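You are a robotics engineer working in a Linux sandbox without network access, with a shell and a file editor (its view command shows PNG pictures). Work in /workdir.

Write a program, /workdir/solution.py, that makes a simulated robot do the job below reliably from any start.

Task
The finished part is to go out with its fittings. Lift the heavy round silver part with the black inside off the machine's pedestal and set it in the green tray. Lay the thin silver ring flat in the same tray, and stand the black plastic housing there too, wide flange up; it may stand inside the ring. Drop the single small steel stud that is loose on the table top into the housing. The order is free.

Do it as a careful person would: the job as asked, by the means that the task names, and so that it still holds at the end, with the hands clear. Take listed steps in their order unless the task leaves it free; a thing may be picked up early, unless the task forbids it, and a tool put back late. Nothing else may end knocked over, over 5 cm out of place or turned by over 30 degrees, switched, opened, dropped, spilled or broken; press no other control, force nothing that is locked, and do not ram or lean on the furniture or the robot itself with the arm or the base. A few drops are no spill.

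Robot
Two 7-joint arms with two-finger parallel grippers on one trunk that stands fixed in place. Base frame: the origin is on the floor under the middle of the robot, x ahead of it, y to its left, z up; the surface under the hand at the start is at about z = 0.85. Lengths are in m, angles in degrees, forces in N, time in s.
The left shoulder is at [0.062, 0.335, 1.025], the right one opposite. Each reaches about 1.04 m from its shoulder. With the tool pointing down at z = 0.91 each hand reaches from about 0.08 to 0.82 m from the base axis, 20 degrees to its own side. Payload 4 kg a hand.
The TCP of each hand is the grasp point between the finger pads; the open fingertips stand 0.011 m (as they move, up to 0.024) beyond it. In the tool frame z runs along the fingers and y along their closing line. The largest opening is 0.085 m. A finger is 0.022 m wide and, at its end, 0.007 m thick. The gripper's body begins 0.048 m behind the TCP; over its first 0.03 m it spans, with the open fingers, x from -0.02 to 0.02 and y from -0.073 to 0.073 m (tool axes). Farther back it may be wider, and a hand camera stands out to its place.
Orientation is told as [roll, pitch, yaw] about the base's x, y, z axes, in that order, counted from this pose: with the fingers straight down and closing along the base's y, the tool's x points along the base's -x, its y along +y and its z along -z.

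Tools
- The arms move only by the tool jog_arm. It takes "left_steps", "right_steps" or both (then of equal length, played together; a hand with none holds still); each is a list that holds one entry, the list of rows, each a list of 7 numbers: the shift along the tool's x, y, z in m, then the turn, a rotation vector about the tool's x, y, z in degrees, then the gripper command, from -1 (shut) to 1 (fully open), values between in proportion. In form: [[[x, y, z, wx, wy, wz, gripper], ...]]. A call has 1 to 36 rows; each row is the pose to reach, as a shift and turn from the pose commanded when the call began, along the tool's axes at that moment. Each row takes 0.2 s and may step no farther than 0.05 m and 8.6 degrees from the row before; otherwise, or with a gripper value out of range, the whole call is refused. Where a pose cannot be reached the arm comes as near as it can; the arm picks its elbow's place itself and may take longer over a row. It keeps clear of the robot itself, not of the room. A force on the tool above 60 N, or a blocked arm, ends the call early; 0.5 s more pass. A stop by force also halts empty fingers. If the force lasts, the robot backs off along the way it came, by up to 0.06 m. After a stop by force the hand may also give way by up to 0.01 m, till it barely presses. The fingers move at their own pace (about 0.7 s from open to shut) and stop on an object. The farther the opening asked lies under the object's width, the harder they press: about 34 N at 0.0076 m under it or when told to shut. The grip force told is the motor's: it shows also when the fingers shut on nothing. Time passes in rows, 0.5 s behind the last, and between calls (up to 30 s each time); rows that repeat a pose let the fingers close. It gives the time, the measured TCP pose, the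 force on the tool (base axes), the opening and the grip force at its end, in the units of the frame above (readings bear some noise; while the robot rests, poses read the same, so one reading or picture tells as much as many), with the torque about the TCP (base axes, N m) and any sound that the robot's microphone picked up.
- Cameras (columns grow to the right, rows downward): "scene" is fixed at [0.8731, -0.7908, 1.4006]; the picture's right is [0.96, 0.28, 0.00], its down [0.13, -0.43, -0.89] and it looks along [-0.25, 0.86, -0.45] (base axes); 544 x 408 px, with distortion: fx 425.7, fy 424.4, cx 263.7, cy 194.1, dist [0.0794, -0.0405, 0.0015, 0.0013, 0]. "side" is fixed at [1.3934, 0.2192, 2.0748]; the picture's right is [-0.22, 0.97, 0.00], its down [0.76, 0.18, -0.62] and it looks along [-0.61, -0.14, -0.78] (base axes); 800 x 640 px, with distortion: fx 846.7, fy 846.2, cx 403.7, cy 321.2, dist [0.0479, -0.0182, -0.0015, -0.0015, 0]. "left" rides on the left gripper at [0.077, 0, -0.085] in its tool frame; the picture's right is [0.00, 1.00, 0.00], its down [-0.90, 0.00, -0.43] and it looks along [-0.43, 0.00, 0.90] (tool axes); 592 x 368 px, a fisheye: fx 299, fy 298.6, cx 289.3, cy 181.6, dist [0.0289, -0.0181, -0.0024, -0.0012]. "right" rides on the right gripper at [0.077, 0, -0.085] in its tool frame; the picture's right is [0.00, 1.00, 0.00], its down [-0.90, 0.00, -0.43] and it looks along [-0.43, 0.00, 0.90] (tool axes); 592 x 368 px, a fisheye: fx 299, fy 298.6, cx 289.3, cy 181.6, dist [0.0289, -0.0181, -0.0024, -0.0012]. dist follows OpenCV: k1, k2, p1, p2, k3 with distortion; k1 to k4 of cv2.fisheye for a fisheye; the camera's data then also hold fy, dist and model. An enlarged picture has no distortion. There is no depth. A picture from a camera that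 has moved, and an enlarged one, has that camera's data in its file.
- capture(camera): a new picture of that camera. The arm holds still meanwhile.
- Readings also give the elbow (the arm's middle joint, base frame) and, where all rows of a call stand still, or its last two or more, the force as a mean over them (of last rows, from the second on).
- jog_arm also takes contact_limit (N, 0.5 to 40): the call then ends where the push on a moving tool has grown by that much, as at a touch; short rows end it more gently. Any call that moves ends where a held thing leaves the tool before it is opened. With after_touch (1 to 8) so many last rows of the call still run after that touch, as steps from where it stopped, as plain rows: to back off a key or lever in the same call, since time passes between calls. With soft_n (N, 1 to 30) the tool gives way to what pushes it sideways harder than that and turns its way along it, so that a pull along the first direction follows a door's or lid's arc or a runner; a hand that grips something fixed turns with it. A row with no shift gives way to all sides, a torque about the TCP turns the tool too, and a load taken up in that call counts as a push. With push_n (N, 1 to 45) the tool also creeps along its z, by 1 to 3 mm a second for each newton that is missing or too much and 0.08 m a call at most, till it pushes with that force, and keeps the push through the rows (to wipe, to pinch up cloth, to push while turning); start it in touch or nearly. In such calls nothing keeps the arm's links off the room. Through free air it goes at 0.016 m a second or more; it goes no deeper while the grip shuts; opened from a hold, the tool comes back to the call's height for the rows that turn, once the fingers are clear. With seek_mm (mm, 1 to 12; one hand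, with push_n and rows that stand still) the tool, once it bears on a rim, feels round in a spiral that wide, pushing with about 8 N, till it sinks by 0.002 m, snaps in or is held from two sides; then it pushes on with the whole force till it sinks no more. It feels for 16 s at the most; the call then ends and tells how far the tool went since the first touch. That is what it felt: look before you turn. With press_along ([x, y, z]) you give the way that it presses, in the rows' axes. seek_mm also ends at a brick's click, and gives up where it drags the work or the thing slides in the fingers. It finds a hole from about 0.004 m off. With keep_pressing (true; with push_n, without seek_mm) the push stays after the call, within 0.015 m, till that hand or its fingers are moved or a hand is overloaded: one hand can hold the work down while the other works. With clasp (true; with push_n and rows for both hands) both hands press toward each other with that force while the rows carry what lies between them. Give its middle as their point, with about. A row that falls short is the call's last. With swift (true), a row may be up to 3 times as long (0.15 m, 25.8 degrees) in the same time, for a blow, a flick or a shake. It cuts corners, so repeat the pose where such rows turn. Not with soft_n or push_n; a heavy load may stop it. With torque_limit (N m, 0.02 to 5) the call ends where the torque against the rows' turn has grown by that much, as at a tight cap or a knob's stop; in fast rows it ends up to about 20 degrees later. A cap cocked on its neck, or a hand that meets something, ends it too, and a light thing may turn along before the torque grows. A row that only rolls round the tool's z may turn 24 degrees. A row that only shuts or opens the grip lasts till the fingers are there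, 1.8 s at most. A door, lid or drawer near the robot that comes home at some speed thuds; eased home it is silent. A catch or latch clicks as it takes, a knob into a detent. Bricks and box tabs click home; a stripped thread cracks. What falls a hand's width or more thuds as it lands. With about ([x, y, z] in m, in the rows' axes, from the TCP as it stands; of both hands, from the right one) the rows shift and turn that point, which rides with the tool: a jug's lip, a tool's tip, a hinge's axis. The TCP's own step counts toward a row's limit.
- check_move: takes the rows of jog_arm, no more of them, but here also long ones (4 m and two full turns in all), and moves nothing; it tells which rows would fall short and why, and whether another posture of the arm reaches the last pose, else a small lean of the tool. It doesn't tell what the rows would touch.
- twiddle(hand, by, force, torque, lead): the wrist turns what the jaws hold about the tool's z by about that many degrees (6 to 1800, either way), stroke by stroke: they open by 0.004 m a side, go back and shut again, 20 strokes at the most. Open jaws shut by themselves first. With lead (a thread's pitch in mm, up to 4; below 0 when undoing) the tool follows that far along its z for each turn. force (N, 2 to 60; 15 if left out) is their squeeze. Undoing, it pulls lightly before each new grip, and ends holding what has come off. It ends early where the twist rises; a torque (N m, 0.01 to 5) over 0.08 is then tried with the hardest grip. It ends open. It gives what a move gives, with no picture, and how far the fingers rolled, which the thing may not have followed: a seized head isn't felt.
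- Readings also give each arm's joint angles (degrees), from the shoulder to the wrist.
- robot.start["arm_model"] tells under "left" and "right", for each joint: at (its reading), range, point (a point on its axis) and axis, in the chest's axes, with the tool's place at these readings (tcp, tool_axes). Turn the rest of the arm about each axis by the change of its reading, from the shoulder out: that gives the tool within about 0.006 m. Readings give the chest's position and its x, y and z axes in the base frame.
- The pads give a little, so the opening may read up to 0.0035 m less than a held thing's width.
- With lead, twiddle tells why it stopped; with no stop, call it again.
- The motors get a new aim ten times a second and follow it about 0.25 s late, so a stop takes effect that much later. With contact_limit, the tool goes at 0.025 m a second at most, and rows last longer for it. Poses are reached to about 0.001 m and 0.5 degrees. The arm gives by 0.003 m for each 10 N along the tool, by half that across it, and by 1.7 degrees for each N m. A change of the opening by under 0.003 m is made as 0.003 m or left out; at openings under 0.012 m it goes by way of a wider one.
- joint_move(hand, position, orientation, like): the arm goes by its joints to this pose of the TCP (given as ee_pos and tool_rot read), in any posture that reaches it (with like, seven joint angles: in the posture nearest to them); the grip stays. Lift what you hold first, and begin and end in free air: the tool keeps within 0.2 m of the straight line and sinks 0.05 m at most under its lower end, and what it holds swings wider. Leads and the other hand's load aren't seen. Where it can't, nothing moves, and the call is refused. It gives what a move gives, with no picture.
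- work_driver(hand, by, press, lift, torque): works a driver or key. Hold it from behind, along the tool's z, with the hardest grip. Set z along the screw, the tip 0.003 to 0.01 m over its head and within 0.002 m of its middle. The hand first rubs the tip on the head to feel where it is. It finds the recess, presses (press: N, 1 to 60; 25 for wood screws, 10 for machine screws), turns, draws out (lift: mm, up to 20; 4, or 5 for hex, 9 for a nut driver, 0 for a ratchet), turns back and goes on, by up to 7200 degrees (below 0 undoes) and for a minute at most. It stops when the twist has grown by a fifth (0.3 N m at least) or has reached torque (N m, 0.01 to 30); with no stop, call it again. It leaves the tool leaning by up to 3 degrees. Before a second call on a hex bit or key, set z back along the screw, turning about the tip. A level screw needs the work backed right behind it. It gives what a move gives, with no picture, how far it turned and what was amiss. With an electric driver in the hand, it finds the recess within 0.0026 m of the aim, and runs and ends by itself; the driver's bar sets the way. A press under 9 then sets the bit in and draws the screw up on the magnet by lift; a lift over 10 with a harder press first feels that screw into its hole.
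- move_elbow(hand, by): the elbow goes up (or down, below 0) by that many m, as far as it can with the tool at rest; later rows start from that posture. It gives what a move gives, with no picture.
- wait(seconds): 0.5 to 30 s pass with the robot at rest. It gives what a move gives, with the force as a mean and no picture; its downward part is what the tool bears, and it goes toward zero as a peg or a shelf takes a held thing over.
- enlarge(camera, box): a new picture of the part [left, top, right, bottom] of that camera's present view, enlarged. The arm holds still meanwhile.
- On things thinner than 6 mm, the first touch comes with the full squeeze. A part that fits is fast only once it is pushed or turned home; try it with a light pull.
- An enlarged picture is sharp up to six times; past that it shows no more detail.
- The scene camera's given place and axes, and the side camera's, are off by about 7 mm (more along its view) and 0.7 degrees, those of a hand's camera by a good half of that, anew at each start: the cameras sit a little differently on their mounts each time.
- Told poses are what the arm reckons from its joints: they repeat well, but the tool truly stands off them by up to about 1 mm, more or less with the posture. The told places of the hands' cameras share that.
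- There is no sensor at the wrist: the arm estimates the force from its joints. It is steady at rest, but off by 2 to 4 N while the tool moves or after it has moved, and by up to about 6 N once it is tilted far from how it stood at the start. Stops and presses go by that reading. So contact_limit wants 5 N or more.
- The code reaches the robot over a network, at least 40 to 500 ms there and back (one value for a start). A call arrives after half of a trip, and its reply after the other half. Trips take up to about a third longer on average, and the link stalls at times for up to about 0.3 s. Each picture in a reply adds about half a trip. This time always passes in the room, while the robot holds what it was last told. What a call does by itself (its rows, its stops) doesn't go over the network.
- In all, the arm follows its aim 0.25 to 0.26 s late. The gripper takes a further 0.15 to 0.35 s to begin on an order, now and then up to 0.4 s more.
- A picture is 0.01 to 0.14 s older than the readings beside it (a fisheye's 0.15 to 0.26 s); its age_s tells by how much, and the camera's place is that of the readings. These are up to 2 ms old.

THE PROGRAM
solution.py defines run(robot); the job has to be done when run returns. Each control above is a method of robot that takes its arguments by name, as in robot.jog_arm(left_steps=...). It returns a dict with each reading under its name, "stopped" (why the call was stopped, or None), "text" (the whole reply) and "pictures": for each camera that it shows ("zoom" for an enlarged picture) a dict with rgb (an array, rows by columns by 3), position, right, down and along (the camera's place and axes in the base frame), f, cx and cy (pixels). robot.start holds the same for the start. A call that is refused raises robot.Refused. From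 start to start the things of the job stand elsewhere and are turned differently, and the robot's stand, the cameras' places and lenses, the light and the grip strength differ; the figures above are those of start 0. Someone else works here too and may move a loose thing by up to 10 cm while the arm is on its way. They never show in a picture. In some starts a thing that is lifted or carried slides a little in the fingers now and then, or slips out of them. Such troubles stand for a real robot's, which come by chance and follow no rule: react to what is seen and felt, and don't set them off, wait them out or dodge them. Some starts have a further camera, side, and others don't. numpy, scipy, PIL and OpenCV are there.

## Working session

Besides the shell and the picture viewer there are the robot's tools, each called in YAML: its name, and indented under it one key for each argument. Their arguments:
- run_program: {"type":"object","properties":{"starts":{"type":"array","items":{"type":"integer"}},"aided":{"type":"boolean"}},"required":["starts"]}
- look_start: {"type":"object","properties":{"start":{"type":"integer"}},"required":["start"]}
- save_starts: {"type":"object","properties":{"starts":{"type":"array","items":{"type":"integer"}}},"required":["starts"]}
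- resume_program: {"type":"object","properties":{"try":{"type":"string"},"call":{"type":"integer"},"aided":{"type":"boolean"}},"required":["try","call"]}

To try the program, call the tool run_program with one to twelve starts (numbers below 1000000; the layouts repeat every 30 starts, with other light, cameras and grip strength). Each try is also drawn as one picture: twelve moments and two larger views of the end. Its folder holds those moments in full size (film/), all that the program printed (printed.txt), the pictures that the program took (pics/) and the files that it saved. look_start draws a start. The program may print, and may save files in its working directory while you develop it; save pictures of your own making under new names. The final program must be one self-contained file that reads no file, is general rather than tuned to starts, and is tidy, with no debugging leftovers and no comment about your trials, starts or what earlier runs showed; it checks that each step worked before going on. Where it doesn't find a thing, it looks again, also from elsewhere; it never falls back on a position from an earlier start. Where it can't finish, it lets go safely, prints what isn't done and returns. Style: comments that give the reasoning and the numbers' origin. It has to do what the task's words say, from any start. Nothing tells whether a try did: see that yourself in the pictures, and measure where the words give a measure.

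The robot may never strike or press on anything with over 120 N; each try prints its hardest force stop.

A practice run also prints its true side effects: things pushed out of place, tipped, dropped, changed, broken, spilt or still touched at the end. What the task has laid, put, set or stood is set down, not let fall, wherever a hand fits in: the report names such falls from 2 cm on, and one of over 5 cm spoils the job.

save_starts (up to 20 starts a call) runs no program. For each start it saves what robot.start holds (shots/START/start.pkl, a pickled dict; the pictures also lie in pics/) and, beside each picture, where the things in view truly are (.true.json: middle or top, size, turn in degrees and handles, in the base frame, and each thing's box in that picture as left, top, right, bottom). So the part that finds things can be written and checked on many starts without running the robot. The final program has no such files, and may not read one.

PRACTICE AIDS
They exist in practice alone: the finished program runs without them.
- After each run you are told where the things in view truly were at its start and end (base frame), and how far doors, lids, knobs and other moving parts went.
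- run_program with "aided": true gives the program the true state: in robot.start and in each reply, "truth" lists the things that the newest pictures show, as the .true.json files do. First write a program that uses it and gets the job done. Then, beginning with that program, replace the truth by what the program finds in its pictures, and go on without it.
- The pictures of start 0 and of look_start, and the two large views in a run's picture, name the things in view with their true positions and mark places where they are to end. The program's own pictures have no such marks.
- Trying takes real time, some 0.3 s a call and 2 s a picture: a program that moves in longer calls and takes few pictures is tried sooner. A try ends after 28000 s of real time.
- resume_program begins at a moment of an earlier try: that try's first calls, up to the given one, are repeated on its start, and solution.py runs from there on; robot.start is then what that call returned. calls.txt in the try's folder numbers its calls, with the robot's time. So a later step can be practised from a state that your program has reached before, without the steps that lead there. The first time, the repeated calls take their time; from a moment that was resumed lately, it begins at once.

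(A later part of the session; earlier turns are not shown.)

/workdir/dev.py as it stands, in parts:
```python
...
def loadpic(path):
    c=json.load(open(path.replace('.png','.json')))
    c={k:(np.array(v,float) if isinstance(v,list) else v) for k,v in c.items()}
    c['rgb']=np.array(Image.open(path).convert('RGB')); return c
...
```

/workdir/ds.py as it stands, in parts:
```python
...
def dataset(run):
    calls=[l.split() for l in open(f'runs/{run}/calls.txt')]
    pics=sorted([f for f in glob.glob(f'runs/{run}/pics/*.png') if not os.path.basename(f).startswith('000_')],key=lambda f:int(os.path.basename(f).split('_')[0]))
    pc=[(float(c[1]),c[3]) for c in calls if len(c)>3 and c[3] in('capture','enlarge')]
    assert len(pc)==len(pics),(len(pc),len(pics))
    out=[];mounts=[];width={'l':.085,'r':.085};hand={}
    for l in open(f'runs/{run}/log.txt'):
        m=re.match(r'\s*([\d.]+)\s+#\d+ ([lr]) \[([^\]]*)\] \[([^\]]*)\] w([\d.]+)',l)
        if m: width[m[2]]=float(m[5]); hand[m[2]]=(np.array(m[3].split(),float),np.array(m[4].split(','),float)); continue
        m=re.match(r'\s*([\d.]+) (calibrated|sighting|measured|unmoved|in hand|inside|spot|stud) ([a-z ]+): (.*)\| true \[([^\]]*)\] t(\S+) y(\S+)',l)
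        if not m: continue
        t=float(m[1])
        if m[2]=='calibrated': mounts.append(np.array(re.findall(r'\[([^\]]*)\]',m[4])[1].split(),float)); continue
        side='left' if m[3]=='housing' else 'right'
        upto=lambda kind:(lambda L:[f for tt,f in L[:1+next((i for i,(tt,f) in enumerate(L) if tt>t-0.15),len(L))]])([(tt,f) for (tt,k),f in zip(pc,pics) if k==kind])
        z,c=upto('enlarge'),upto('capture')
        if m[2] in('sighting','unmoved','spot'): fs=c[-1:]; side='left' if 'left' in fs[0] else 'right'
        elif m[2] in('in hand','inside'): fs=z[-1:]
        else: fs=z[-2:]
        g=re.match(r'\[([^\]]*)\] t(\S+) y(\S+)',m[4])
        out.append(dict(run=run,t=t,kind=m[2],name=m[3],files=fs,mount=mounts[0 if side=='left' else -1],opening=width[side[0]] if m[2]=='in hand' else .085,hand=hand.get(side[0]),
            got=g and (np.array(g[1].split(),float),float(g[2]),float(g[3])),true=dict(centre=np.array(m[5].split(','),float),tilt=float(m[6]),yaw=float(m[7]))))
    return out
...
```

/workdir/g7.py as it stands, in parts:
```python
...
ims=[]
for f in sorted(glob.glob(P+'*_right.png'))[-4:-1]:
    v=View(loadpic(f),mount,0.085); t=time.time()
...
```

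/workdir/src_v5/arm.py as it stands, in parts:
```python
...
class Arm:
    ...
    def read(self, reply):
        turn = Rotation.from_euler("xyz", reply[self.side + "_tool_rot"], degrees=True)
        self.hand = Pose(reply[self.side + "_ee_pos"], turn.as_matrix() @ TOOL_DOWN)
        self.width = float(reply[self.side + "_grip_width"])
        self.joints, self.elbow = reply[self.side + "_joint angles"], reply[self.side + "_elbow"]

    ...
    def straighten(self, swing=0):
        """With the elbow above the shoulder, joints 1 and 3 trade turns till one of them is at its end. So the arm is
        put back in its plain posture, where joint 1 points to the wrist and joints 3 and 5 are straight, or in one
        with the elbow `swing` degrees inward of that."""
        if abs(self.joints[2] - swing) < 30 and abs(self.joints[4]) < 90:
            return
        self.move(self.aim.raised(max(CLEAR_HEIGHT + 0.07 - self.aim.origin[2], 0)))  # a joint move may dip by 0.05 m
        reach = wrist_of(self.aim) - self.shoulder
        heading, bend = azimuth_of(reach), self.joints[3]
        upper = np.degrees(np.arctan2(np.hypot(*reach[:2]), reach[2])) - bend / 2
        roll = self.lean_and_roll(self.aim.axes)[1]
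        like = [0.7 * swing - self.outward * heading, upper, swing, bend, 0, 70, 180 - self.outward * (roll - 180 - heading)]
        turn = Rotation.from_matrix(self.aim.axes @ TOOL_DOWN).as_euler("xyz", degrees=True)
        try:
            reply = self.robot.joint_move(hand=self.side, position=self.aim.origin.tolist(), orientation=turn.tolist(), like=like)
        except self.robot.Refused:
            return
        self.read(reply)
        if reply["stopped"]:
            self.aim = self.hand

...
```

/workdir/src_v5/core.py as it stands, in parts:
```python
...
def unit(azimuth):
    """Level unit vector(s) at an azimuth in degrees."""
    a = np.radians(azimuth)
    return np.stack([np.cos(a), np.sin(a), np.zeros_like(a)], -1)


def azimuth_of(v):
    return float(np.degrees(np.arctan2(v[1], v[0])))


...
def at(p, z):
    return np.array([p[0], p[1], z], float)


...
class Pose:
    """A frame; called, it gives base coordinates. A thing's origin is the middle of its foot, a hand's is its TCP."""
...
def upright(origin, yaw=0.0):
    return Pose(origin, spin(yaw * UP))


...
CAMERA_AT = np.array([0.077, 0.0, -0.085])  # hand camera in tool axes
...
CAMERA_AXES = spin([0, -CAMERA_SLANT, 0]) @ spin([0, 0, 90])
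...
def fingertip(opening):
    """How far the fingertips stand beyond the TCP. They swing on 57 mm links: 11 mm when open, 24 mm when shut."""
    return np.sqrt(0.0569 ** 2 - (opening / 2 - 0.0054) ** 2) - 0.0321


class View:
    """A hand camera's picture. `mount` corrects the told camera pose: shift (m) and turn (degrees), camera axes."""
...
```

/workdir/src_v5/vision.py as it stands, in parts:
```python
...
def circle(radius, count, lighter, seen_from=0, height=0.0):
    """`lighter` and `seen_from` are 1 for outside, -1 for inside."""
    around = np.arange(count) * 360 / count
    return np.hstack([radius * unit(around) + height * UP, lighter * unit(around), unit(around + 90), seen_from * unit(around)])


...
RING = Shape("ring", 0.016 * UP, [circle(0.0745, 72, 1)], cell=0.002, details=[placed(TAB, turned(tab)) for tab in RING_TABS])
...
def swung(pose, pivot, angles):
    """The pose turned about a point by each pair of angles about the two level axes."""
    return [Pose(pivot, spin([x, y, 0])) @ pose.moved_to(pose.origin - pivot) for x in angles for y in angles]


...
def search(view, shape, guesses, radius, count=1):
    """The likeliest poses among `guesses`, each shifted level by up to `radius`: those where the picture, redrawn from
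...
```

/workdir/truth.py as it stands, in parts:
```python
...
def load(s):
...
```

View /workdir/m.png

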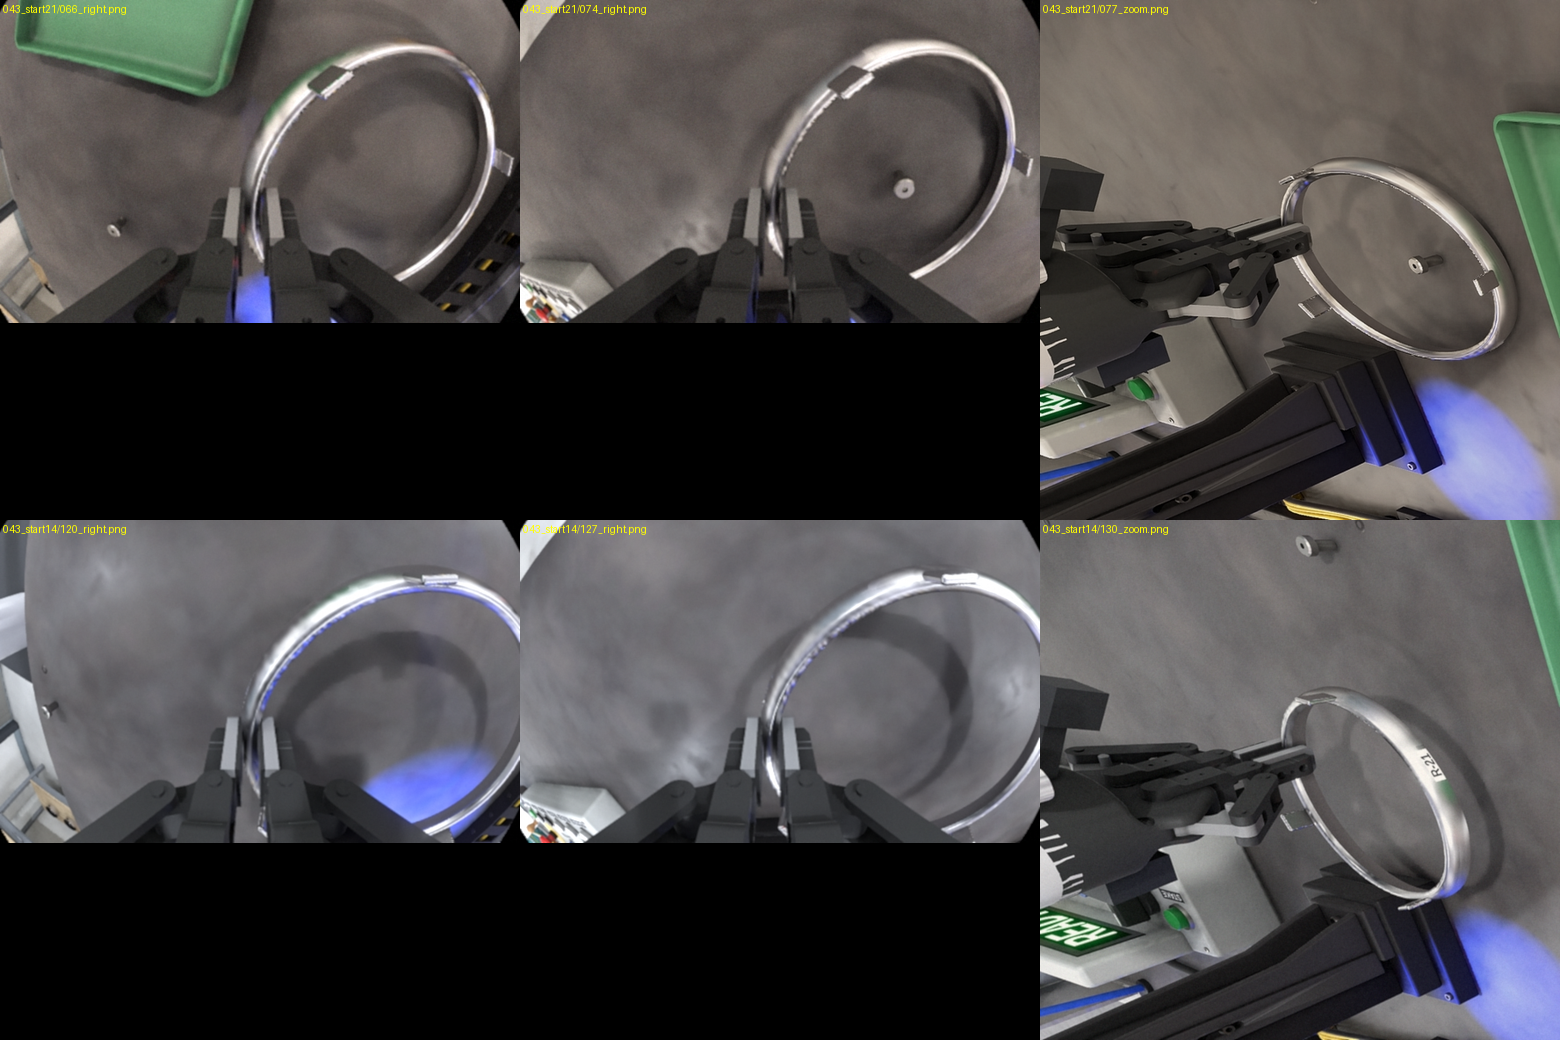

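```bash
cd /workdir && cat > g8.py <<'E'
from h4 import *
import time
def hand_of(pic):
    cam=np.array([pic[a] for a in ('right','down','along')]).T
    axes=cam@CAMERA_AXES.T
    return Pose(pic['position']-axes@CAMERA_AT,axes)
def cases(run):
    calls=[l.split() for l in open(f'runs/{run}/calls.txt')]
    pics=sorted([f for f in glob.glob(f'runs/{run}/pics/*.png') if not os.path.basename(f).startswith('000_')],key=lambda f:int(os.path.basename(f).split('_')[0]))
    L=open(f'runs/{run}/log.txt').read()
    mount=np.array(re.findall(r'calibrated.*?\] t\S+ y\S+ \[([^\]]*)\]',L)[-1].split(),float)
    out=[]
    for f in pics:
        if not f.endswith('right.png'): continue
        pic=json.load(open(f.replace('.png','.json'))); h=hand_of({k:np.array(v) for k,v in pic.items()})
        if abs(h.origin[2]-0.905)<0.004 or (run[:3]!='045' and abs(h.origin[2]-0.922)<0.004): out.append((f,mount,h))
    return out
def go(c):
    f,mount,h=c
    v=View(loadpic(f),mount,0.009); t=time.time()
    lean=np.degrees(np.arcsin(h.axes[2,1]))
    out=-h.axes[:,1]*np.sign(h.axes[:2,1]@unit(azimuth_of(h.axes[:,0])+90)[:2])*-1
    tip=h([0,0,fingertip(0.025)]); e=upright(at(tip-0.079*unit(azimuth_of(h.axes[:,0])+90),tip[2]-0.001))
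    p=search(v,RING,swung(e,tip,range(-21,22,3)),0.004)[0]
    low=min(p(circle(0.082,36,1)[:,:3])[:,2])-e.origin[2]
    return f"{p.tilt:.0f}({low*1000:.0f})",time.time()-t
for run in ('045_start101','045_start95','044_start21'):
    R=Pool(2).map(go,cases(run)); print(run,' '.join(r[0] for r in R),max(r[1] for r in R))
    T=re.findall(r'TELL (\d+)/',open(f'runs/{run}/log.txt').read()) or re.findall(r'belief \S+ true (\d+)',open(f'runs/{run}/log.txt').read()); print('   true',' '.join(T))
E
python3 g8.py
```

```text
045_start101 7(-16) 8(-22) 12(-34) 17(-41) 7(-16) 4(-11) 9(-26) 3(-5) 3(-5) 3(-5) 13(-37) 0(0) 0(0) 0(0) 0(0) 3(-7) 4(-12) 4(-12) 7(-19) 7(-19) 8(-24) 13(-37) 0(0) 0(0) 0(0) 4(-12) 13(-37) 4(-12) 7(-19) 13(-37) 7(-16) 12(-34) 7(-16) 13(-37) 3(-5) 3(-5) 3(-5) 7(-19) 12(-34) 0(0) 0(-0) 0(0) 3(-8) 7(-19) 11(-30) 7(-19) 4(-12) 7(-19) 7(-18) 13(-37) 0(0) 0(0) 0(0) 0(0) 9(-26) 12(-33) 4(-12) 7(-19) 13(-37) 0.242295503616333
   true 1 4 10 0 1 3 9 1 1 1 10 1 1 1 0 1 4 4 4 5 7 10 0 0 0 3 9 2 4 10 1 10 1 9 1 1 0 4 9 1 1 1 0 4 9 4 4 4 6 10 2 2 1 0 7 9 2 4 10
045_start95 4(-10) 7(-18) 12(-34) 4(-10) 3(-8) 6(-17) 13(-35) 0(0) 0(0) 12(-34) 0(0) 0(0) 0(0) 3(-8) 13(-37) 3(-8) 7(-19) 7(-19) 7(-19) 9(-27) 0(0) 9(-26) 3(-8) 3(-8) 7(-19) 12(-34) 6(-13) 4(-12) 9(-26) 11(-30) 3(-6) 7(-17) 11(-30) 0(0) 0(0) 0(0) 11(-30) 0(0) 0(0) 0(0) 6(-17) 13(-36) 3(-8) 3(-8) 3(-8) 3(-8) 9(-26) 15(-41) 0(-0) 4(-1) 3(-0) 3(-0) 0(0) 7(-18) 3(-8) 3(-8) 9(-26) 12(-34) 0.2541673183441162
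   true 2 6 10 1 2 6 9 0 0 8 0 1 1 2 10 4 4 5 5 9 0 9 2 3 6 10 0 2 8 9 1 2 9 1 1 0 7 0 0 0 6 9 4 4 4 4 9 2 2 3 3 1 4 2 3 7 10
044_start21 19(-52) 19(-52) 7(-16) 7(-16) 3(-5) 19(-52) 20(-55) 20(-55) 23(-61) 23(-61) 15(-42) 15(-42) 3(-8) 3(-8) 21(-55) 18(-48) 18(-48) 30(-47) 19(-52) 19(-52) 19(-48) 3(-5) 19(-52) 20(-55) 20(-55) 25(-64) 25(-64) 13(-37) 17(-48) 4(-12) 4(-12) 11(-30) 11(-30) 0.22812581062316895
   true 16 16 2 2 0 15 16 16 16 16 14 15 2 2 13 13 16 16 0 0 15 15 16 17 17 12 16 3 3 10 10
```

```bash
cd /workdir && wc -l src/*.py && cat src/core.py src/arm.py
```

```text
  175 src/arm.py
  147 src/core.py
  542 src/job.py
  206 src/vision.py
 1070 total
from collections import namedtuple

import cv2
import numpy as np
from scipy.optimize import least_squares
from scipy.spatial.transform import Rotation

UP = np.array([0.0, 0.0, 1.0])
TABLE = 0.85


class Trouble(Exception):
    """A step that cannot be finished."""


# ---------------------------------------------------------------------------------------------------- geometry

def unit(azimuth):
    """Level unit vector(s) at an azimuth in degrees."""
    a = np.radians(azimuth)
    return np.stack([np.cos(a), np.sin(a), np.zeros_like(a)], -1)


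def azimuth_of(v):
    return float(np.degrees(np.arctan2(v[1], v[0])))


def wrap(angle, period=360.0):
    return (angle + period / 2) % period - period / 2


def spin(degrees):
    """Rotation matrix of a rotation vector in degrees."""
    return Rotation.from_rotvec(np.radians(degrees)).as_matrix()


def at(p, z):
    return np.array([p[0], p[1], z], float)


def apart(p, q):
    """Level distance."""
    return float(np.hypot(p[0] - q[0], p[1] - q[1]))


class Pose:
    """A frame; called, it gives base coordinates. A thing's origin is the middle of its foot, a hand's is its TCP."""

    def __init__(self, origin, axes):
        self.origin, self.axes = np.array(origin, float), axes
        self.tilt = float(np.degrees(np.arccos(np.clip(axes[2, 2], -1, 1))))
        self.yaw = azimuth_of(axes[:, 0])

    def __call__(self, local):
        return self.origin + np.asarray(local) @ self.axes.T

    def local(self, points):
        return (points - self.origin) @ self.axes

    def __matmul__(self, inner):
        return Pose(self(inner.origin), self.axes @ inner.axes)

    def inverse(self):
        return Pose(self.local(np.zeros(3)), self.axes.T)

    def nudged(self, change):
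        return Pose(self.origin + change[:3], spin(change[3:]) @ self.axes)

    def moved_to(self, origin):
        return Pose(origin, self.axes)

    def raised(self, by):
        return Pose(self.origin + by * UP, self.axes)


def upright(origin, yaw=0.0):
    return Pose(origin, spin(yaw * UP))


# ---------------------------------------------------------------------------------------------------- pictures

CAMERA_AT = np.array([0.077, 0.0, -0.085])  # hand camera in tool axes
CAMERA_SLANT = 25.5                         # degrees that it looks toward the fingers
CAMERA_AXES = spin([0, -CAMERA_SLANT, 0]) @ spin([0, 0, 90])
FULL_OPENING = 0.085


def fingertip(opening):
    """How far the fingertips stand beyond the TCP. They swing on 57 mm links: 11 mm when open, 24 mm when shut."""
    return np.sqrt(0.0569 ** 2 - (opening / 2 - 0.0054) ** 2) - 0.0321


class View:
    """A hand camera's picture. `mount` corrects the told camera pose: shift (m) and turn (degrees), camera axes."""

    def __init__(self, picture, mount, opening):
        self.picture, self.opening = picture, opening
        self.focal = np.array([picture["f"], picture.get("fy", picture["f"])], float)
        self.middle = np.array([picture["cx"], picture["cy"]], float)
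        self.fisheye = picture["dist"] if picture.get("model") == "fisheye" else None
        self.rgb = cv2.GaussianBlur(np.asarray(picture["rgb"], np.float32), (0, 0), 0.8)
        red, green, blue = np.moveaxis(self.rgb, -1, 0)
        # Steps in the logarithm do not depend on the light. Red leaves out the tray's green and the blue lamp.
        light = np.log(0.7 * red + 0.3 * green + 8)
        self.images = {"light": light,
                       "steel": light - 2 * np.maximum(green - np.maximum(red, blue), 0) / (green + 8),
                       "green": (green - (red + blue) / 2) / (np.median(green) + 8),
                       "yellow": (np.minimum(red, green) - blue) / (np.maximum(red, green) + 30)}
        self.set_mount(mount)

    def set_mount(self, mount):
        told = np.array([self.picture[axis] for axis in ("right", "down", "along")], float)
        self.mount = mount
        self.position = np.array(self.picture["position"], float) + mount[:3] @ told
        self.axes = spin(mount[3:]) @ told

    def local(self, points):
        return (points - self.position) @ self.axes.T

    def project(self, points):
        q = self.local(points)
        if self.fisheye is None:
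            scale = 1 / np.maximum(q[..., 2], 1e-3)
        else:
            r = np.maximum(np.hypot(q[..., 0], q[..., 1]), 1e-9)
            angle = np.minimum(np.arctan2(r, q[..., 2]), 1.4)
            scale = angle * np.polyval([*self.fisheye[::-1], 1.0], angle ** 2) / r
        return self.middle + self.focal * q[..., :2] * scale[..., None]

    def behind_gripper(self, points):
        """Whether the line of sight meets a finger (22 mm wide, spreading out behind its tip) or the palm."""
        sight = self.local(points) @ CAMERA_AXES.T
        hidden = np.zeros(sight.shape[:-1], bool)
        for side in (0.015, 0.0, -0.015):
            share = (side - CAMERA_AT[0]) / np.minimum(sight[..., 0], -1e-6)
            out = np.abs(share * sight[..., 1]) - self.opening / 2
            back = fingertip(self.opening) + 0.005 - CAMERA_AT[2] - share * sight[..., 2]
            hidden |= (share < 1) & (back > 0) & (out < 0.012 + 0.5 * back) & ((out > -0.005) | (back > 0.055))
        return hidden

    def sample(self, image, points):
        """Values of one of `images` at points (rows x columns x 3); NaN where they are not in sight."""
        values = cv2.remap(self.images[image], self.project(points).astype(np.float32), None, cv2.INTER_LINEAR,
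                           borderValue=np.nan)
        return np.where(self.behind_gripper(points), np.float32("nan"), values)


# ---------------------------------------------------------------------------------------------------- arms

TOOL_DOWN = np.diag([-1.0, 1.0, -1.0])  # tool axes at the orientation [0, 0, 0]
WRIST_BACK = 0.3095                     # from the TCP to the wrist's middle
# The machine's nozzle hangs down to z = 1.295 from x = 0.61 on, so a wrist that is high stays nearer than this.
WRIST_AHEAD = 0.47
CLEAR_HEIGHT = 1.0                      # TCP height at which the fingers clear the housing, the tallest loose thing


def tool(roll, lean=0.0, toward=None):
    """Tool axes with the camera on the side `roll` and the fingers leaned from straight down toward `toward`."""
    toward = roll if toward is None else toward
    return spin(lean * unit(toward - 90)) @ spin((roll - 180) * UP) @ TOOL_DOWN


def wrist_of(hand):
    return hand([0, 0, -WRIST_BACK])


class Arm:
    """One arm, moved by poses in the base frame, with its hand camera."""

    def __init__(self, robot, side):
        self.robot, self.side = robot, side
        self.outward = 1 if side == "left" else -1
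        # The last joint turns the camera from the robot's side (180) by way of the inner side to the far one.
        self.rolls = 180 + 90 * self.outward, 180 + 180 * self.outward
        self.mid_roll = 180 + 140 * self.outward
        self.shoulder = np.array([0.062, 0.335 * self.outward, 1.025])
        self.mount = np.zeros(6)
        self.opening = FULL_OPENING
        self.read(robot.start)
        self.aim = self.hand

    def read(self, reply):
        turn = Rotation.from_euler("xyz", reply[self.side + "_tool_rot"], degrees=True)
        self.hand = Pose(reply[self.side + "_ee_pos"], turn.as_matrix() @ TOOL_DOWN)
        self.width = float(reply[self.side + "_grip_width"])
        self.joints, self.elbow = reply[self.side + "_joint angles"], reply[self.side + "_elbow"]

    def lean_and_roll(self, axes):
        """Split an orientation into the fingers' lean (a rotation vector) and the camera's side (an azimuth)."""
        pivot = np.cross(-UP, axes[:, 2])
        lean = pivot / max(np.linalg.norm(pivot), 1e-9) * np.degrees(np.arccos(np.clip(-axes[2, 2], -1, 1)))
        return lean, self.mid_roll + wrap(azimuth_of(spin(-lean) @ axes[:, 0]) - self.mid_roll)

    def move(self, *waypoints, step=0.04, turn=7.5, touch=None, rows=22, least_width=-1.0):
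        """Go straight from pose to pose, by `step` and `turn` a row. False if stopped or out of reach, or if the fingers
        have closed to `least_width`. With 22 `rows` a call stays under half a turn, where a rotation vector flips."""
        poses = []
        for a, b in zip((self.aim, *waypoints), waypoints):
            (lean_a, roll_a), (lean_b, roll_b) = self.lean_and_roll(a.axes), self.lean_and_roll(b.axes)
            angle = np.linalg.norm(lean_b - lean_a) + abs(roll_b - roll_a)
            count = int(np.ceil(max(np.linalg.norm(b.origin - a.origin) / step, angle / turn) - 1e-3))
            poses += [Pose(a.origin + s * (b.origin - a.origin),
                           spin(lean_a + s * (lean_b - lean_a)) @ tool(roll_a + s * (roll_b - roll_a)))
                      for s in np.linspace(0, 1, count + 1)[1:]]
        return all(self.play(poses[i:i + rows], touch) and self.width > least_width for i in range(0, len(poses), rows))

    def carry(self, *waypoints, wary=False):
        """Move gently with a thing in the fingers. False if it is gone or the hand was stopped. A `wary` hand checks
        every 30 mm that the thing has not swung, for hanging lower it would drag the tray along."""
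        rows, share = (2, 0.85) if wary else (22, 0.5)
        return self.move(*waypoints, step=0.015, turn=4, rows=rows, least_width=share * self.width)

    def play(self, poses, touch=None):
        grip = float(np.clip(2 * self.opening / FULL_OPENING - 1, -1, 1))
        rows = [[*self.aim.local(pose.origin).tolist(),
                 *Rotation.from_matrix(self.aim.axes.T @ pose.axes).as_rotvec(degrees=True).tolist(), grip] for pose in poses]
        limit = {} if touch is None else {"contact_limit": touch}
        reply = self.robot.jog_arm(**{self.side + "_steps": [rows]}, **limit)
        self.read(reply)
        # After a stop or a row out of reach the robot counts on from where the tool is, not from the row.
        if reply["stopped"] or "out of reach" in reply["text"]:
            self.aim = self.hand
            return not reply["stopped"] and np.linalg.norm(self.hand.origin - poses[-1].origin) < 0.003
        self.aim = poses[-1]
        return True

    def travel(self, goal):
        """Take an empty hand to a pose: out from under the nozzle, up, across, down, and in again."""
        start, end = (hand.nudged([-max(wrist_of(hand)[0] - WRIST_AHEAD, 0), 0, 0, 0, 0, 0]) for hand in (self.aim, goal))
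        up, over = (hand.moved_to(at(hand.origin, max(hand.origin[2], CLEAR_HEIGHT))) for hand in (start, end))
        if not self.move(start, up, over):
            self.move(self.aim.raised(0.03))
            self.straighten()
            self.move(over)
        self.straighten()
        return self.move(end, goal)

    def straighten(self, swing=0):
        """With the elbow above the shoulder, joints 1 and 3 trade turns till one of them is at its end. So the arm is
        put back in its plain posture, where joint 1 points to the wrist and joints 3 and 5 are straight, or in one
        with the elbow `swing` degrees inward of that."""
        if abs(self.joints[2] - swing) < 30 and abs(self.joints[4]) < 90:
            return
        self.move(self.aim.raised(max(CLEAR_HEIGHT + 0.07 - self.aim.origin[2], 0)))  # a joint move may dip by 0.05 m
        reach = wrist_of(self.aim) - self.shoulder
        heading, bend = azimuth_of(reach), self.joints[3]
        upper = np.degrees(np.arctan2(np.hypot(*reach[:2]), reach[2])) - bend / 2
        roll = self.lean_and_roll(self.aim.axes)[1]
        like = [0.7 * swing - self.outward * heading, upper, swing, bend, 0, 70, 180 - self.outward * (roll - 180 - heading)]
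        turn = Rotation.from_matrix(self.aim.axes @ TOOL_DOWN).as_euler("xyz", degrees=True)
        try:
            reply = self.robot.joint_move(hand=self.side, position=self.aim.origin.tolist(), orientation=turn.tolist(), like=like)
        except self.robot.Refused:
            return
        self.read(reply)
        if reply["stopped"]:
            self.aim = self.hand

    def feel(self, goal, touch):
        """Go slowly to a pose, up to a push of `touch` newtons; gives how far before it the hand was stopped."""
        self.move(goal, step=0.004, touch=touch)
        return np.linalg.norm(self.hand.origin - goal.origin)

    def jaws(self, opening):
        self.opening = opening
        self.play([self.aim] * 3)

    def holds(self):
        """Whether there is something between the fingers, once they have had time to shut."""
        if self.opening > 0:
            return False
        self.jaws(0)
        return self.width > 0.003

    def held(self, grip):
        """The pose of a thing in the fingers; `grip` is the hand's pose in the thing's frame."""
        return self.aim @ grip.inverse()

    def swing_elbow(self, height):
        self.read(self.robot.move_elbow(hand=self.side, by=float(height - self.elbow[2])))

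    def stand_by(self):
        """Wait high up on the arm's own side, with the tray in view. What is still held is first put down."""
        if self.holds():
            self.feel(self.aim.moved_to(at(self.aim.origin, TABLE + 0.027)), touch=7)
            self.jaws(self.width + 0.008)
            self.move(self.aim.raised(0.06), step=0.01)
        self.opening = FULL_OPENING
        self.travel(Pose([0.33, 0.36 * self.outward, 1.17], tool(180, 20, toward=-90 * self.outward)))

    def look(self):
        """A picture once the arm is still: it is 0.2 s older than the pose that it is labelled with."""
        self.read(self.robot.wait(seconds=0.5))
        return View(self.robot.capture(camera=self.side)["pictures"][self.side], self.mount, self.width)

    def look_at(self, point, roll, distance):
        """A picture with the fingers aimed at `point`; they lean as needed to keep the wrist in free room."""
        out = np.clip(point[1] * self.outward, -0.08, 0.42)
        way = at(point, 0) - [np.clip(point[0], 0.25, WRIST_AHEAD), out * self.outward, 0]
        lean = np.degrees(np.arcsin(min(np.linalg.norm(way) / (distance + WRIST_BACK), 0.5)))
        axes = tool(roll, lean, toward=azimuth_of(way))
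        self.opening = FULL_OPENING
        self.travel(Pose(point - distance * axes[:, 2], axes))
        return self.look()

    def look_down(self, point, height):
        """A picture with the camera straight above `point`."""
        axes = tool(self.rolls[0], CAMERA_SLANT)
        self.opening = FULL_OPENING
        self.travel(Pose(point + height * UP - axes @ CAMERA_AT, axes))
        return self.look()

    def zoom(self, view, point, radius):
        """The ball about `point`, enlarged from the present view."""
        reach = view.focal[0] * radius / np.linalg.norm(point - view.position)
        size = np.array(view.rgb.shape[1::-1]) - 1
        middle = np.clip(view.project(point), 20, size - 20)
        box = np.r_[np.maximum(middle - reach, 0), np.minimum(middle + reach, size)]
        reply = self.robot.enlarge(camera=self.side, box=[int(b) for b in box])
        return View(reply["pictures"]["zoom"], self.mount, self.width)
```

```bash
cd /workdir && cat src/vision.py
```

```text
# ---------------------------------------------------------------------------------------------------- outlines
# An outline is an array of rows: a point, the way to the lighter (greener) side of the edge, the edge's tangent, and
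# the side from which it shows. That matters for a wall: seen from outside, its foot is the edge and not its top.

def circle(radius, count, lighter, seen_from=0, height=0.0):
    """`lighter` and `seen_from` are 1 for outside, -1 for inside."""
    around = np.arange(count) * 360 / count
    return np.hstack([radius * unit(around) + height * UP, lighter * unit(around), unit(around + 90), seen_from * unit(around)])


def line(start, end, count, seen_from=0):
    """The lighter side is on the left of the way from start to end; `seen_from` is 1 for that side."""
    along = np.subtract(end, start) / np.linalg.norm(np.subtract(end, start))
    left = unit(azimuth_of(along) + 90)
    return np.hstack([np.linspace(start, end, count), np.tile([*left, *along, *seen_from * left], (count, 1))])


def placed(outlines, pose):
    """Outlines that are given in the frame `pose`, joined into one."""
    return (np.vstack(outlines).reshape(-1, 3) @ pose.axes.T).reshape(-1, 12) + np.r_[pose.origin, np.zeros(9)]


def facing(outline, pose, view):
    return ((pose.local(view.position) - outline[:, :3]) * outline[:, 9:]).sum(1) >= 0


def turned(yaw):
    return upright(np.zeros(3), yaw)


class Shape:
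    """How a thing looks. `outline` is searched for on a grid of `cell` at each of `turns`; `details` tell the turn
    of a round thing. Both are given in the frame `face`, which stands at `middle` and slants down toward x.
    An edge counts as seen within `slack`; `shows` is the share of the edges that can be seen at one time.
    `tips` are the slants of the face, with the heights of its middle, that it may have once it has fallen over."""

    def __init__(self, name, middle, outline, cell, details=(), slant=0.0, turns=(0,), tips=(), slack=0.002, shows=1.0,
                 image="light"):
        self.name, self.cell, self.turns, self.tips = name, cell, turns, tips
        self.slack, self.shows, self.image = slack, shows, image
        self.middle = np.array(middle, float)
        self.face = Pose(middle, spin([0, slant, 0]))
        self.outline, self.whole = placed(outline, self.face), placed([*outline, *details], self.face)
        self.details = self.whole[len(self.outline):]
        self.radius = np.hypot(*self.whole[:, :2].T).max()

    def standing(self, foot):
        return [upright(foot, yaw) for yaw in self.turns]

    def tipped(self, foot, slant, height):
        """Poses with about that slant of the face, toward any side."""
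        return [upright(foot + height * UP, side) @ Pose(np.zeros(3), spin([0, slant + more, 0])) @ self.face.inverse()
                for side in range(0, 360, 10) for more in (-5, 0, 5)]


# The sizes were measured in calibrated pictures of the things.
TRAY_FLOOR, TRAY_RIM = 0.004, 0.024
TRAY_ROOM = np.array([0.172, 0.092])  # half the inner length and width
TRAY = Shape("green tray", TRAY_RIM * UP, cell=0.005, turns=range(0, 180, 4), slack=0.001, image="green",
             outline=[placed([line([along, out, 0], [-along, out, 0], count, 1)], turned(yaw + half))
                      for yaw, along, out, count in ((0, 0.16, 0.1004, 40), (90, 0.08, 0.1804, 20)) for half in (0, 180)])

# The ring: the inner edge of its shiny bead, and the sides of its three upright tabs.
RING_TABS = np.array([28.0, 141.0, -128.5])
TAB = [line([0.080, -0.0065, 0.009], [0.0825, -0.0065, 0.014], 4), line([0.0825, 0.0065, 0.014], [0.080, 0.0065, 0.009], 4)]
RING = Shape("ring", 0.016 * UP, [circle(0.0745, 72, 1)], cell=0.002, details=[placed(TAB, turned(tab)) for tab in RING_TABS])
RING_ARC = Shape("ring", RING.middle, [circle(0.0745, 144, 1)[48:97]], cell=0.002)  # the third of it toward -x

# The housing: the rim of its slanting flange, 3 mm wide and 19 mm deep, the bore 11 mm under the rim, and on the rim
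# a lug and four clips. The tube that it stands on is 9 mm off the bore.
LUG_SIDE, TUBE = 138, np.array([-0.007, 0.005, 0])
LUG = [line([0.074, 0.0105, 0], [0.084, 0.006, 0], 6), line([0.0858, 0.004, 0], [0.0858, -0.004, 0], 4),
       line([0.084, -0.006, 0], [0.074, -0.0105, 0], 6)]
CLIP = [line([0.0685, 0.006, 0], [0.067, 0.006, 0], 2), line([0.066, 0.004, 0], [0.066, -0.004, 0], 4),
        line([0.067, -0.006, 0], [0.0685, -0.006, 0], 2)]
HOUSING = Shape("housing", [0.0028, 0, 0.083], cell=0.0025, slant=14.9, turns=range(0, 360, 30), slack=0.0012, shows=0.82,
                tips=[(40, 0.07), (55, 0.072), (70, 0.075)],
                outline=[circle(0.069, 48, 1, -1), circle(0.072, 48, 1, -1), circle(0.072, 48, 1, 1, -0.019),
                         circle(0.0405, 72, 1, 0, -0.011)],
                details=[placed(LUG, turned(LUG_SIDE))] + [placed(CLIP, turned(side)) for side in (18.5, 73.5, 213, 248)])

# The part: the bright cap on its hub, the inside of its rim, and six brass inserts, one between each two spokes.
PART = Shape("round part", 0.0507 * UP, [circle(0.0075, 36, -1), circle(0.065, 36, 1, 0, 0.0093)],
             cell=0.0015, slack=0.0015, tips=[(15, 0.066), (30, 0.08), (45, 0.089), (60, 0.09)],
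             details=[placed([circle(0.0027, 8, -1)], upright(0.0626 * unit(a) - 0.0027 * UP)) for a in range(0, 360, 60)])

# How far a fit may take a pose: shifts in m, turns in degrees.
SHIFTED = np.array([0.02, 0.02, 0, 0, 0, 0])
TURNED = np.array([0.02, 0.02, 0, 0, 0, 10])
TILTED = np.array([0.02, 0.02, 0.02, 10, 10, 0])
FREE = np.array([0.02, 0.02, 0.02, 10, 10, 2])
MOUNT = np.array([0.003, 0.003, 0.007, 0.4, 0.4, 0.4])  # the stated scatter of a hand camera on its mount

Edges = namedtuple("Edges", "in_sight step offset plane")
EDGE_STEP = 0.05  # a 5 % step within 1.5 mm stands clear of the grain


def swung(pose, pivot, angles):
    """The pose turned about a point by each pair of angles about the two level axes."""
    return [Pose(pivot, spin([x, y, 0])) @ pose.moved_to(pose.origin - pivot) for x in angles for y in angles]


def plan_grid(middle, radius, cell):
    steps = np.arange(-radius, radius + cell / 2, cell)
    return middle + np.stack([*np.meshgrid(steps, steps, indexing="ij"), np.zeros((len(steps),) * 2)], -1)


def peaks(score, count):
    """Indices of the highest local maxima."""
    tops = np.argwhere(score >= cv2.dilate(score, np.ones((9, 9), np.uint8)))
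    return [tuple(top) for top in tops[np.argsort(-score[tuple(tops.T)])[:count]]]


def search(view, shape, guesses, radius, count=1):
    """The likeliest poses among `guesses`, each shifted level by up to `radius`: those where the picture, redrawn from
    above at the height of each outline point, slopes the way that the outline says."""
    base = guesses[0].origin
    points, lighter, tangents, _ = np.split(np.array([placed([shape.outline], guess) for guess in guesses]), 4, -1)
    across = np.cross(tangents, points - view.position)
    across = np.float32(across * np.sign((across * lighter).sum(-1, keepdims=True)))[..., :2]
    across /= np.linalg.norm(across, axis=-1, keepdims=True) + 1e-9
    cells = np.round((points - base) / [shape.cell, shape.cell, 0.004]).astype(int)
    margin = np.abs(cells[..., :2]).max() + 2
    grid = plan_grid(base, radius + margin * shape.cell, shape.cell)
    size = len(grid) - 2 * margin
    slopes = {}
    for layer in np.unique(cells[..., 2]):
        slope = np.gradient(cv2.GaussianBlur(view.sample(shape.image, grid + 0.004 * layer * UP), (5, 5), 1))
        slopes[layer] = np.nan_to_num(slope / (np.hypot(*slope) + 0.04))  # a glare counts no more than a plain edge
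    scores = np.zeros((len(guesses), size, size), np.float32)
    for score, rows, ways in zip(scores, cells + [margin, margin, 0], across):
        for (i, j, layer), (x, y) in zip(rows.tolist(), ways):
            score += x * slopes[layer][0, i:i + size, j:j + size] + y * slopes[layer][1, i:i + size, j:j + size]
    tops = [(guesses[scores[:, i, j].argmax()], grid[i + margin, j + margin]) for i, j in peaks(scores.max(0), count)]
    return [guess.moved_to(guess.origin + spot - base) for guess, spot in tops]


def trace(view, shape, outline, pose, reach):
    """The strongest edge within `reach` of each outline point; `plane` is the normal of the plane of sight through it."""
    points, normals, tangents = pose(outline[:, :3]), outline[:, 3:6] @ pose.axes.T, outline[:, 6:9] @ pose.axes.T
    offsets = np.arange(-reach - 0.00075, reach + 0.0008, 0.00025)
    profile = view.sample(shape.image, points[:, None] + offsets[:, None] * normals[:, None])
    rise = profile[:, 6:] - profile[:, :-6]
    in_sight = np.isfinite(rise).all(1) & facing(outline, pose, view)
    rise = np.where(in_sight[:, None], rise, 0)
    weight = np.maximum(rise - 0.7 * rise.max(1, keepdims=True), 0) + 1e-9
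    offset = weight @ offsets[3:-3] / weight.sum(1)
    plane = np.cross(points + offset[:, None] * normals - view.position, tangents) @ view.axes.T
    return Edges(in_sight, rise.max(1), offset, plane / np.linalg.norm(plane, axis=1, keepdims=True))


def fit(views, shape, outline, start, spread, reaches=(0.006, 0.003, 0.002), calibrate=False):
    """Move a pose, and with `calibrate` the views' mount, till the outline lies on the pictures' edges."""

    def misses(change, edges, scale):
        points = start.nudged(change[:6] * spread)(outline[:, :3])
        for view in views if calibrate else ():
            view.set_mount(change[6:] * MOUNT)
        return np.concatenate([change] + [(view.local(points) * e.plane).sum(1)[e.step > EDGE_STEP] / scale
                                          for view, e in zip(views, edges)])

    change = np.zeros(12 if calibrate else 6)
    for reach in reaches:
        edges = [trace(view, shape, outline, start.nudged(change[:6] * spread), reach) for view in views]
        change = least_squares(misses, change, loss="cauchy", args=(edges, max(reach / 5, shape.slack / 3)), max_nfev=15).x
        misses(change, edges, 1.0)
    return start.nudged(change[:6] * spread)


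def support(views, shape, pose):
    """The share of the outline in sight that lies on an edge, in the worst view. A third is taken to be in sight."""
    shares = []
    for view in views:
        e = trace(view, shape, shape.whole, pose, shape.slack + 0.001)
        shares.append(np.sum((e.step > EDGE_STEP) & (np.abs(e.offset) < shape.slack)) / max(e.in_sight.sum(), len(e.step) / 3))
    return min(shares) / shape.shows


def refine(views, shape, pose, spread):
    """Fit a round thing: first its outline, then the turn at which its details show best, then all together."""
    pose = fit(views, shape, shape.outline, pose, spread)
    turns = [shape.face @ turned(yaw) @ shape.face.inverse() for yaw in range(0, 360, 2)]
    copies = np.vstack([placed([shape.details], turn) for turn in turns])
    steps = sum(np.clip(trace(view, shape, copies, pose, shape.slack).step, 0, 0.3) for view in views)
    pose = pose @ turns[steps.reshape(len(turns), -1).sum(1).argmax()]
    return fit(views, shape, shape.whole, pose, np.maximum(spread, [0, 0, 0, 0, 0, 1]), (0.004, 0.002, 0.002))


def best_fit(views, shape, starts, spread):
    """The best supported of the fits from several starts, each at several turns, and its support."""
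    poses = [refine(views, shape, pose @ turned(yaw), spread) for pose in starts for yaw in shape.turns[::2]]
    return max(((pose, support(views, shape, pose)) for pose in poses), key=lambda pair: pair[1])


def spots(view, grid, size):
    """By how much a spot of `size` mm on a 1 mm grid is lighter and less green than all that lies 13 mm about it."""
    steel = view.sample("steel", grid)
    inner, outer = (cv2.GaussianBlur(steel, (width, width), width / 4) for width in (size, 5))
    about = [np.roll(outer, np.round(13 * way[:2]).astype(int), (0, 1)) for way in unit(np.arange(0, 360, 22.5))]
    return np.nan_to_num(inner - np.sort(about, 0)[-2])


def stud_spots(view, grid):
    """Spots on something much darker than the table, as the machine's bolts are, do not count."""
    light = view.sample("light", grid)
    return spots(view, grid, 11) * (cv2.medianBlur(np.uint8(np.nan_to_num(light) > np.nanmedian(light) - 0.4), 35) > 0)
```

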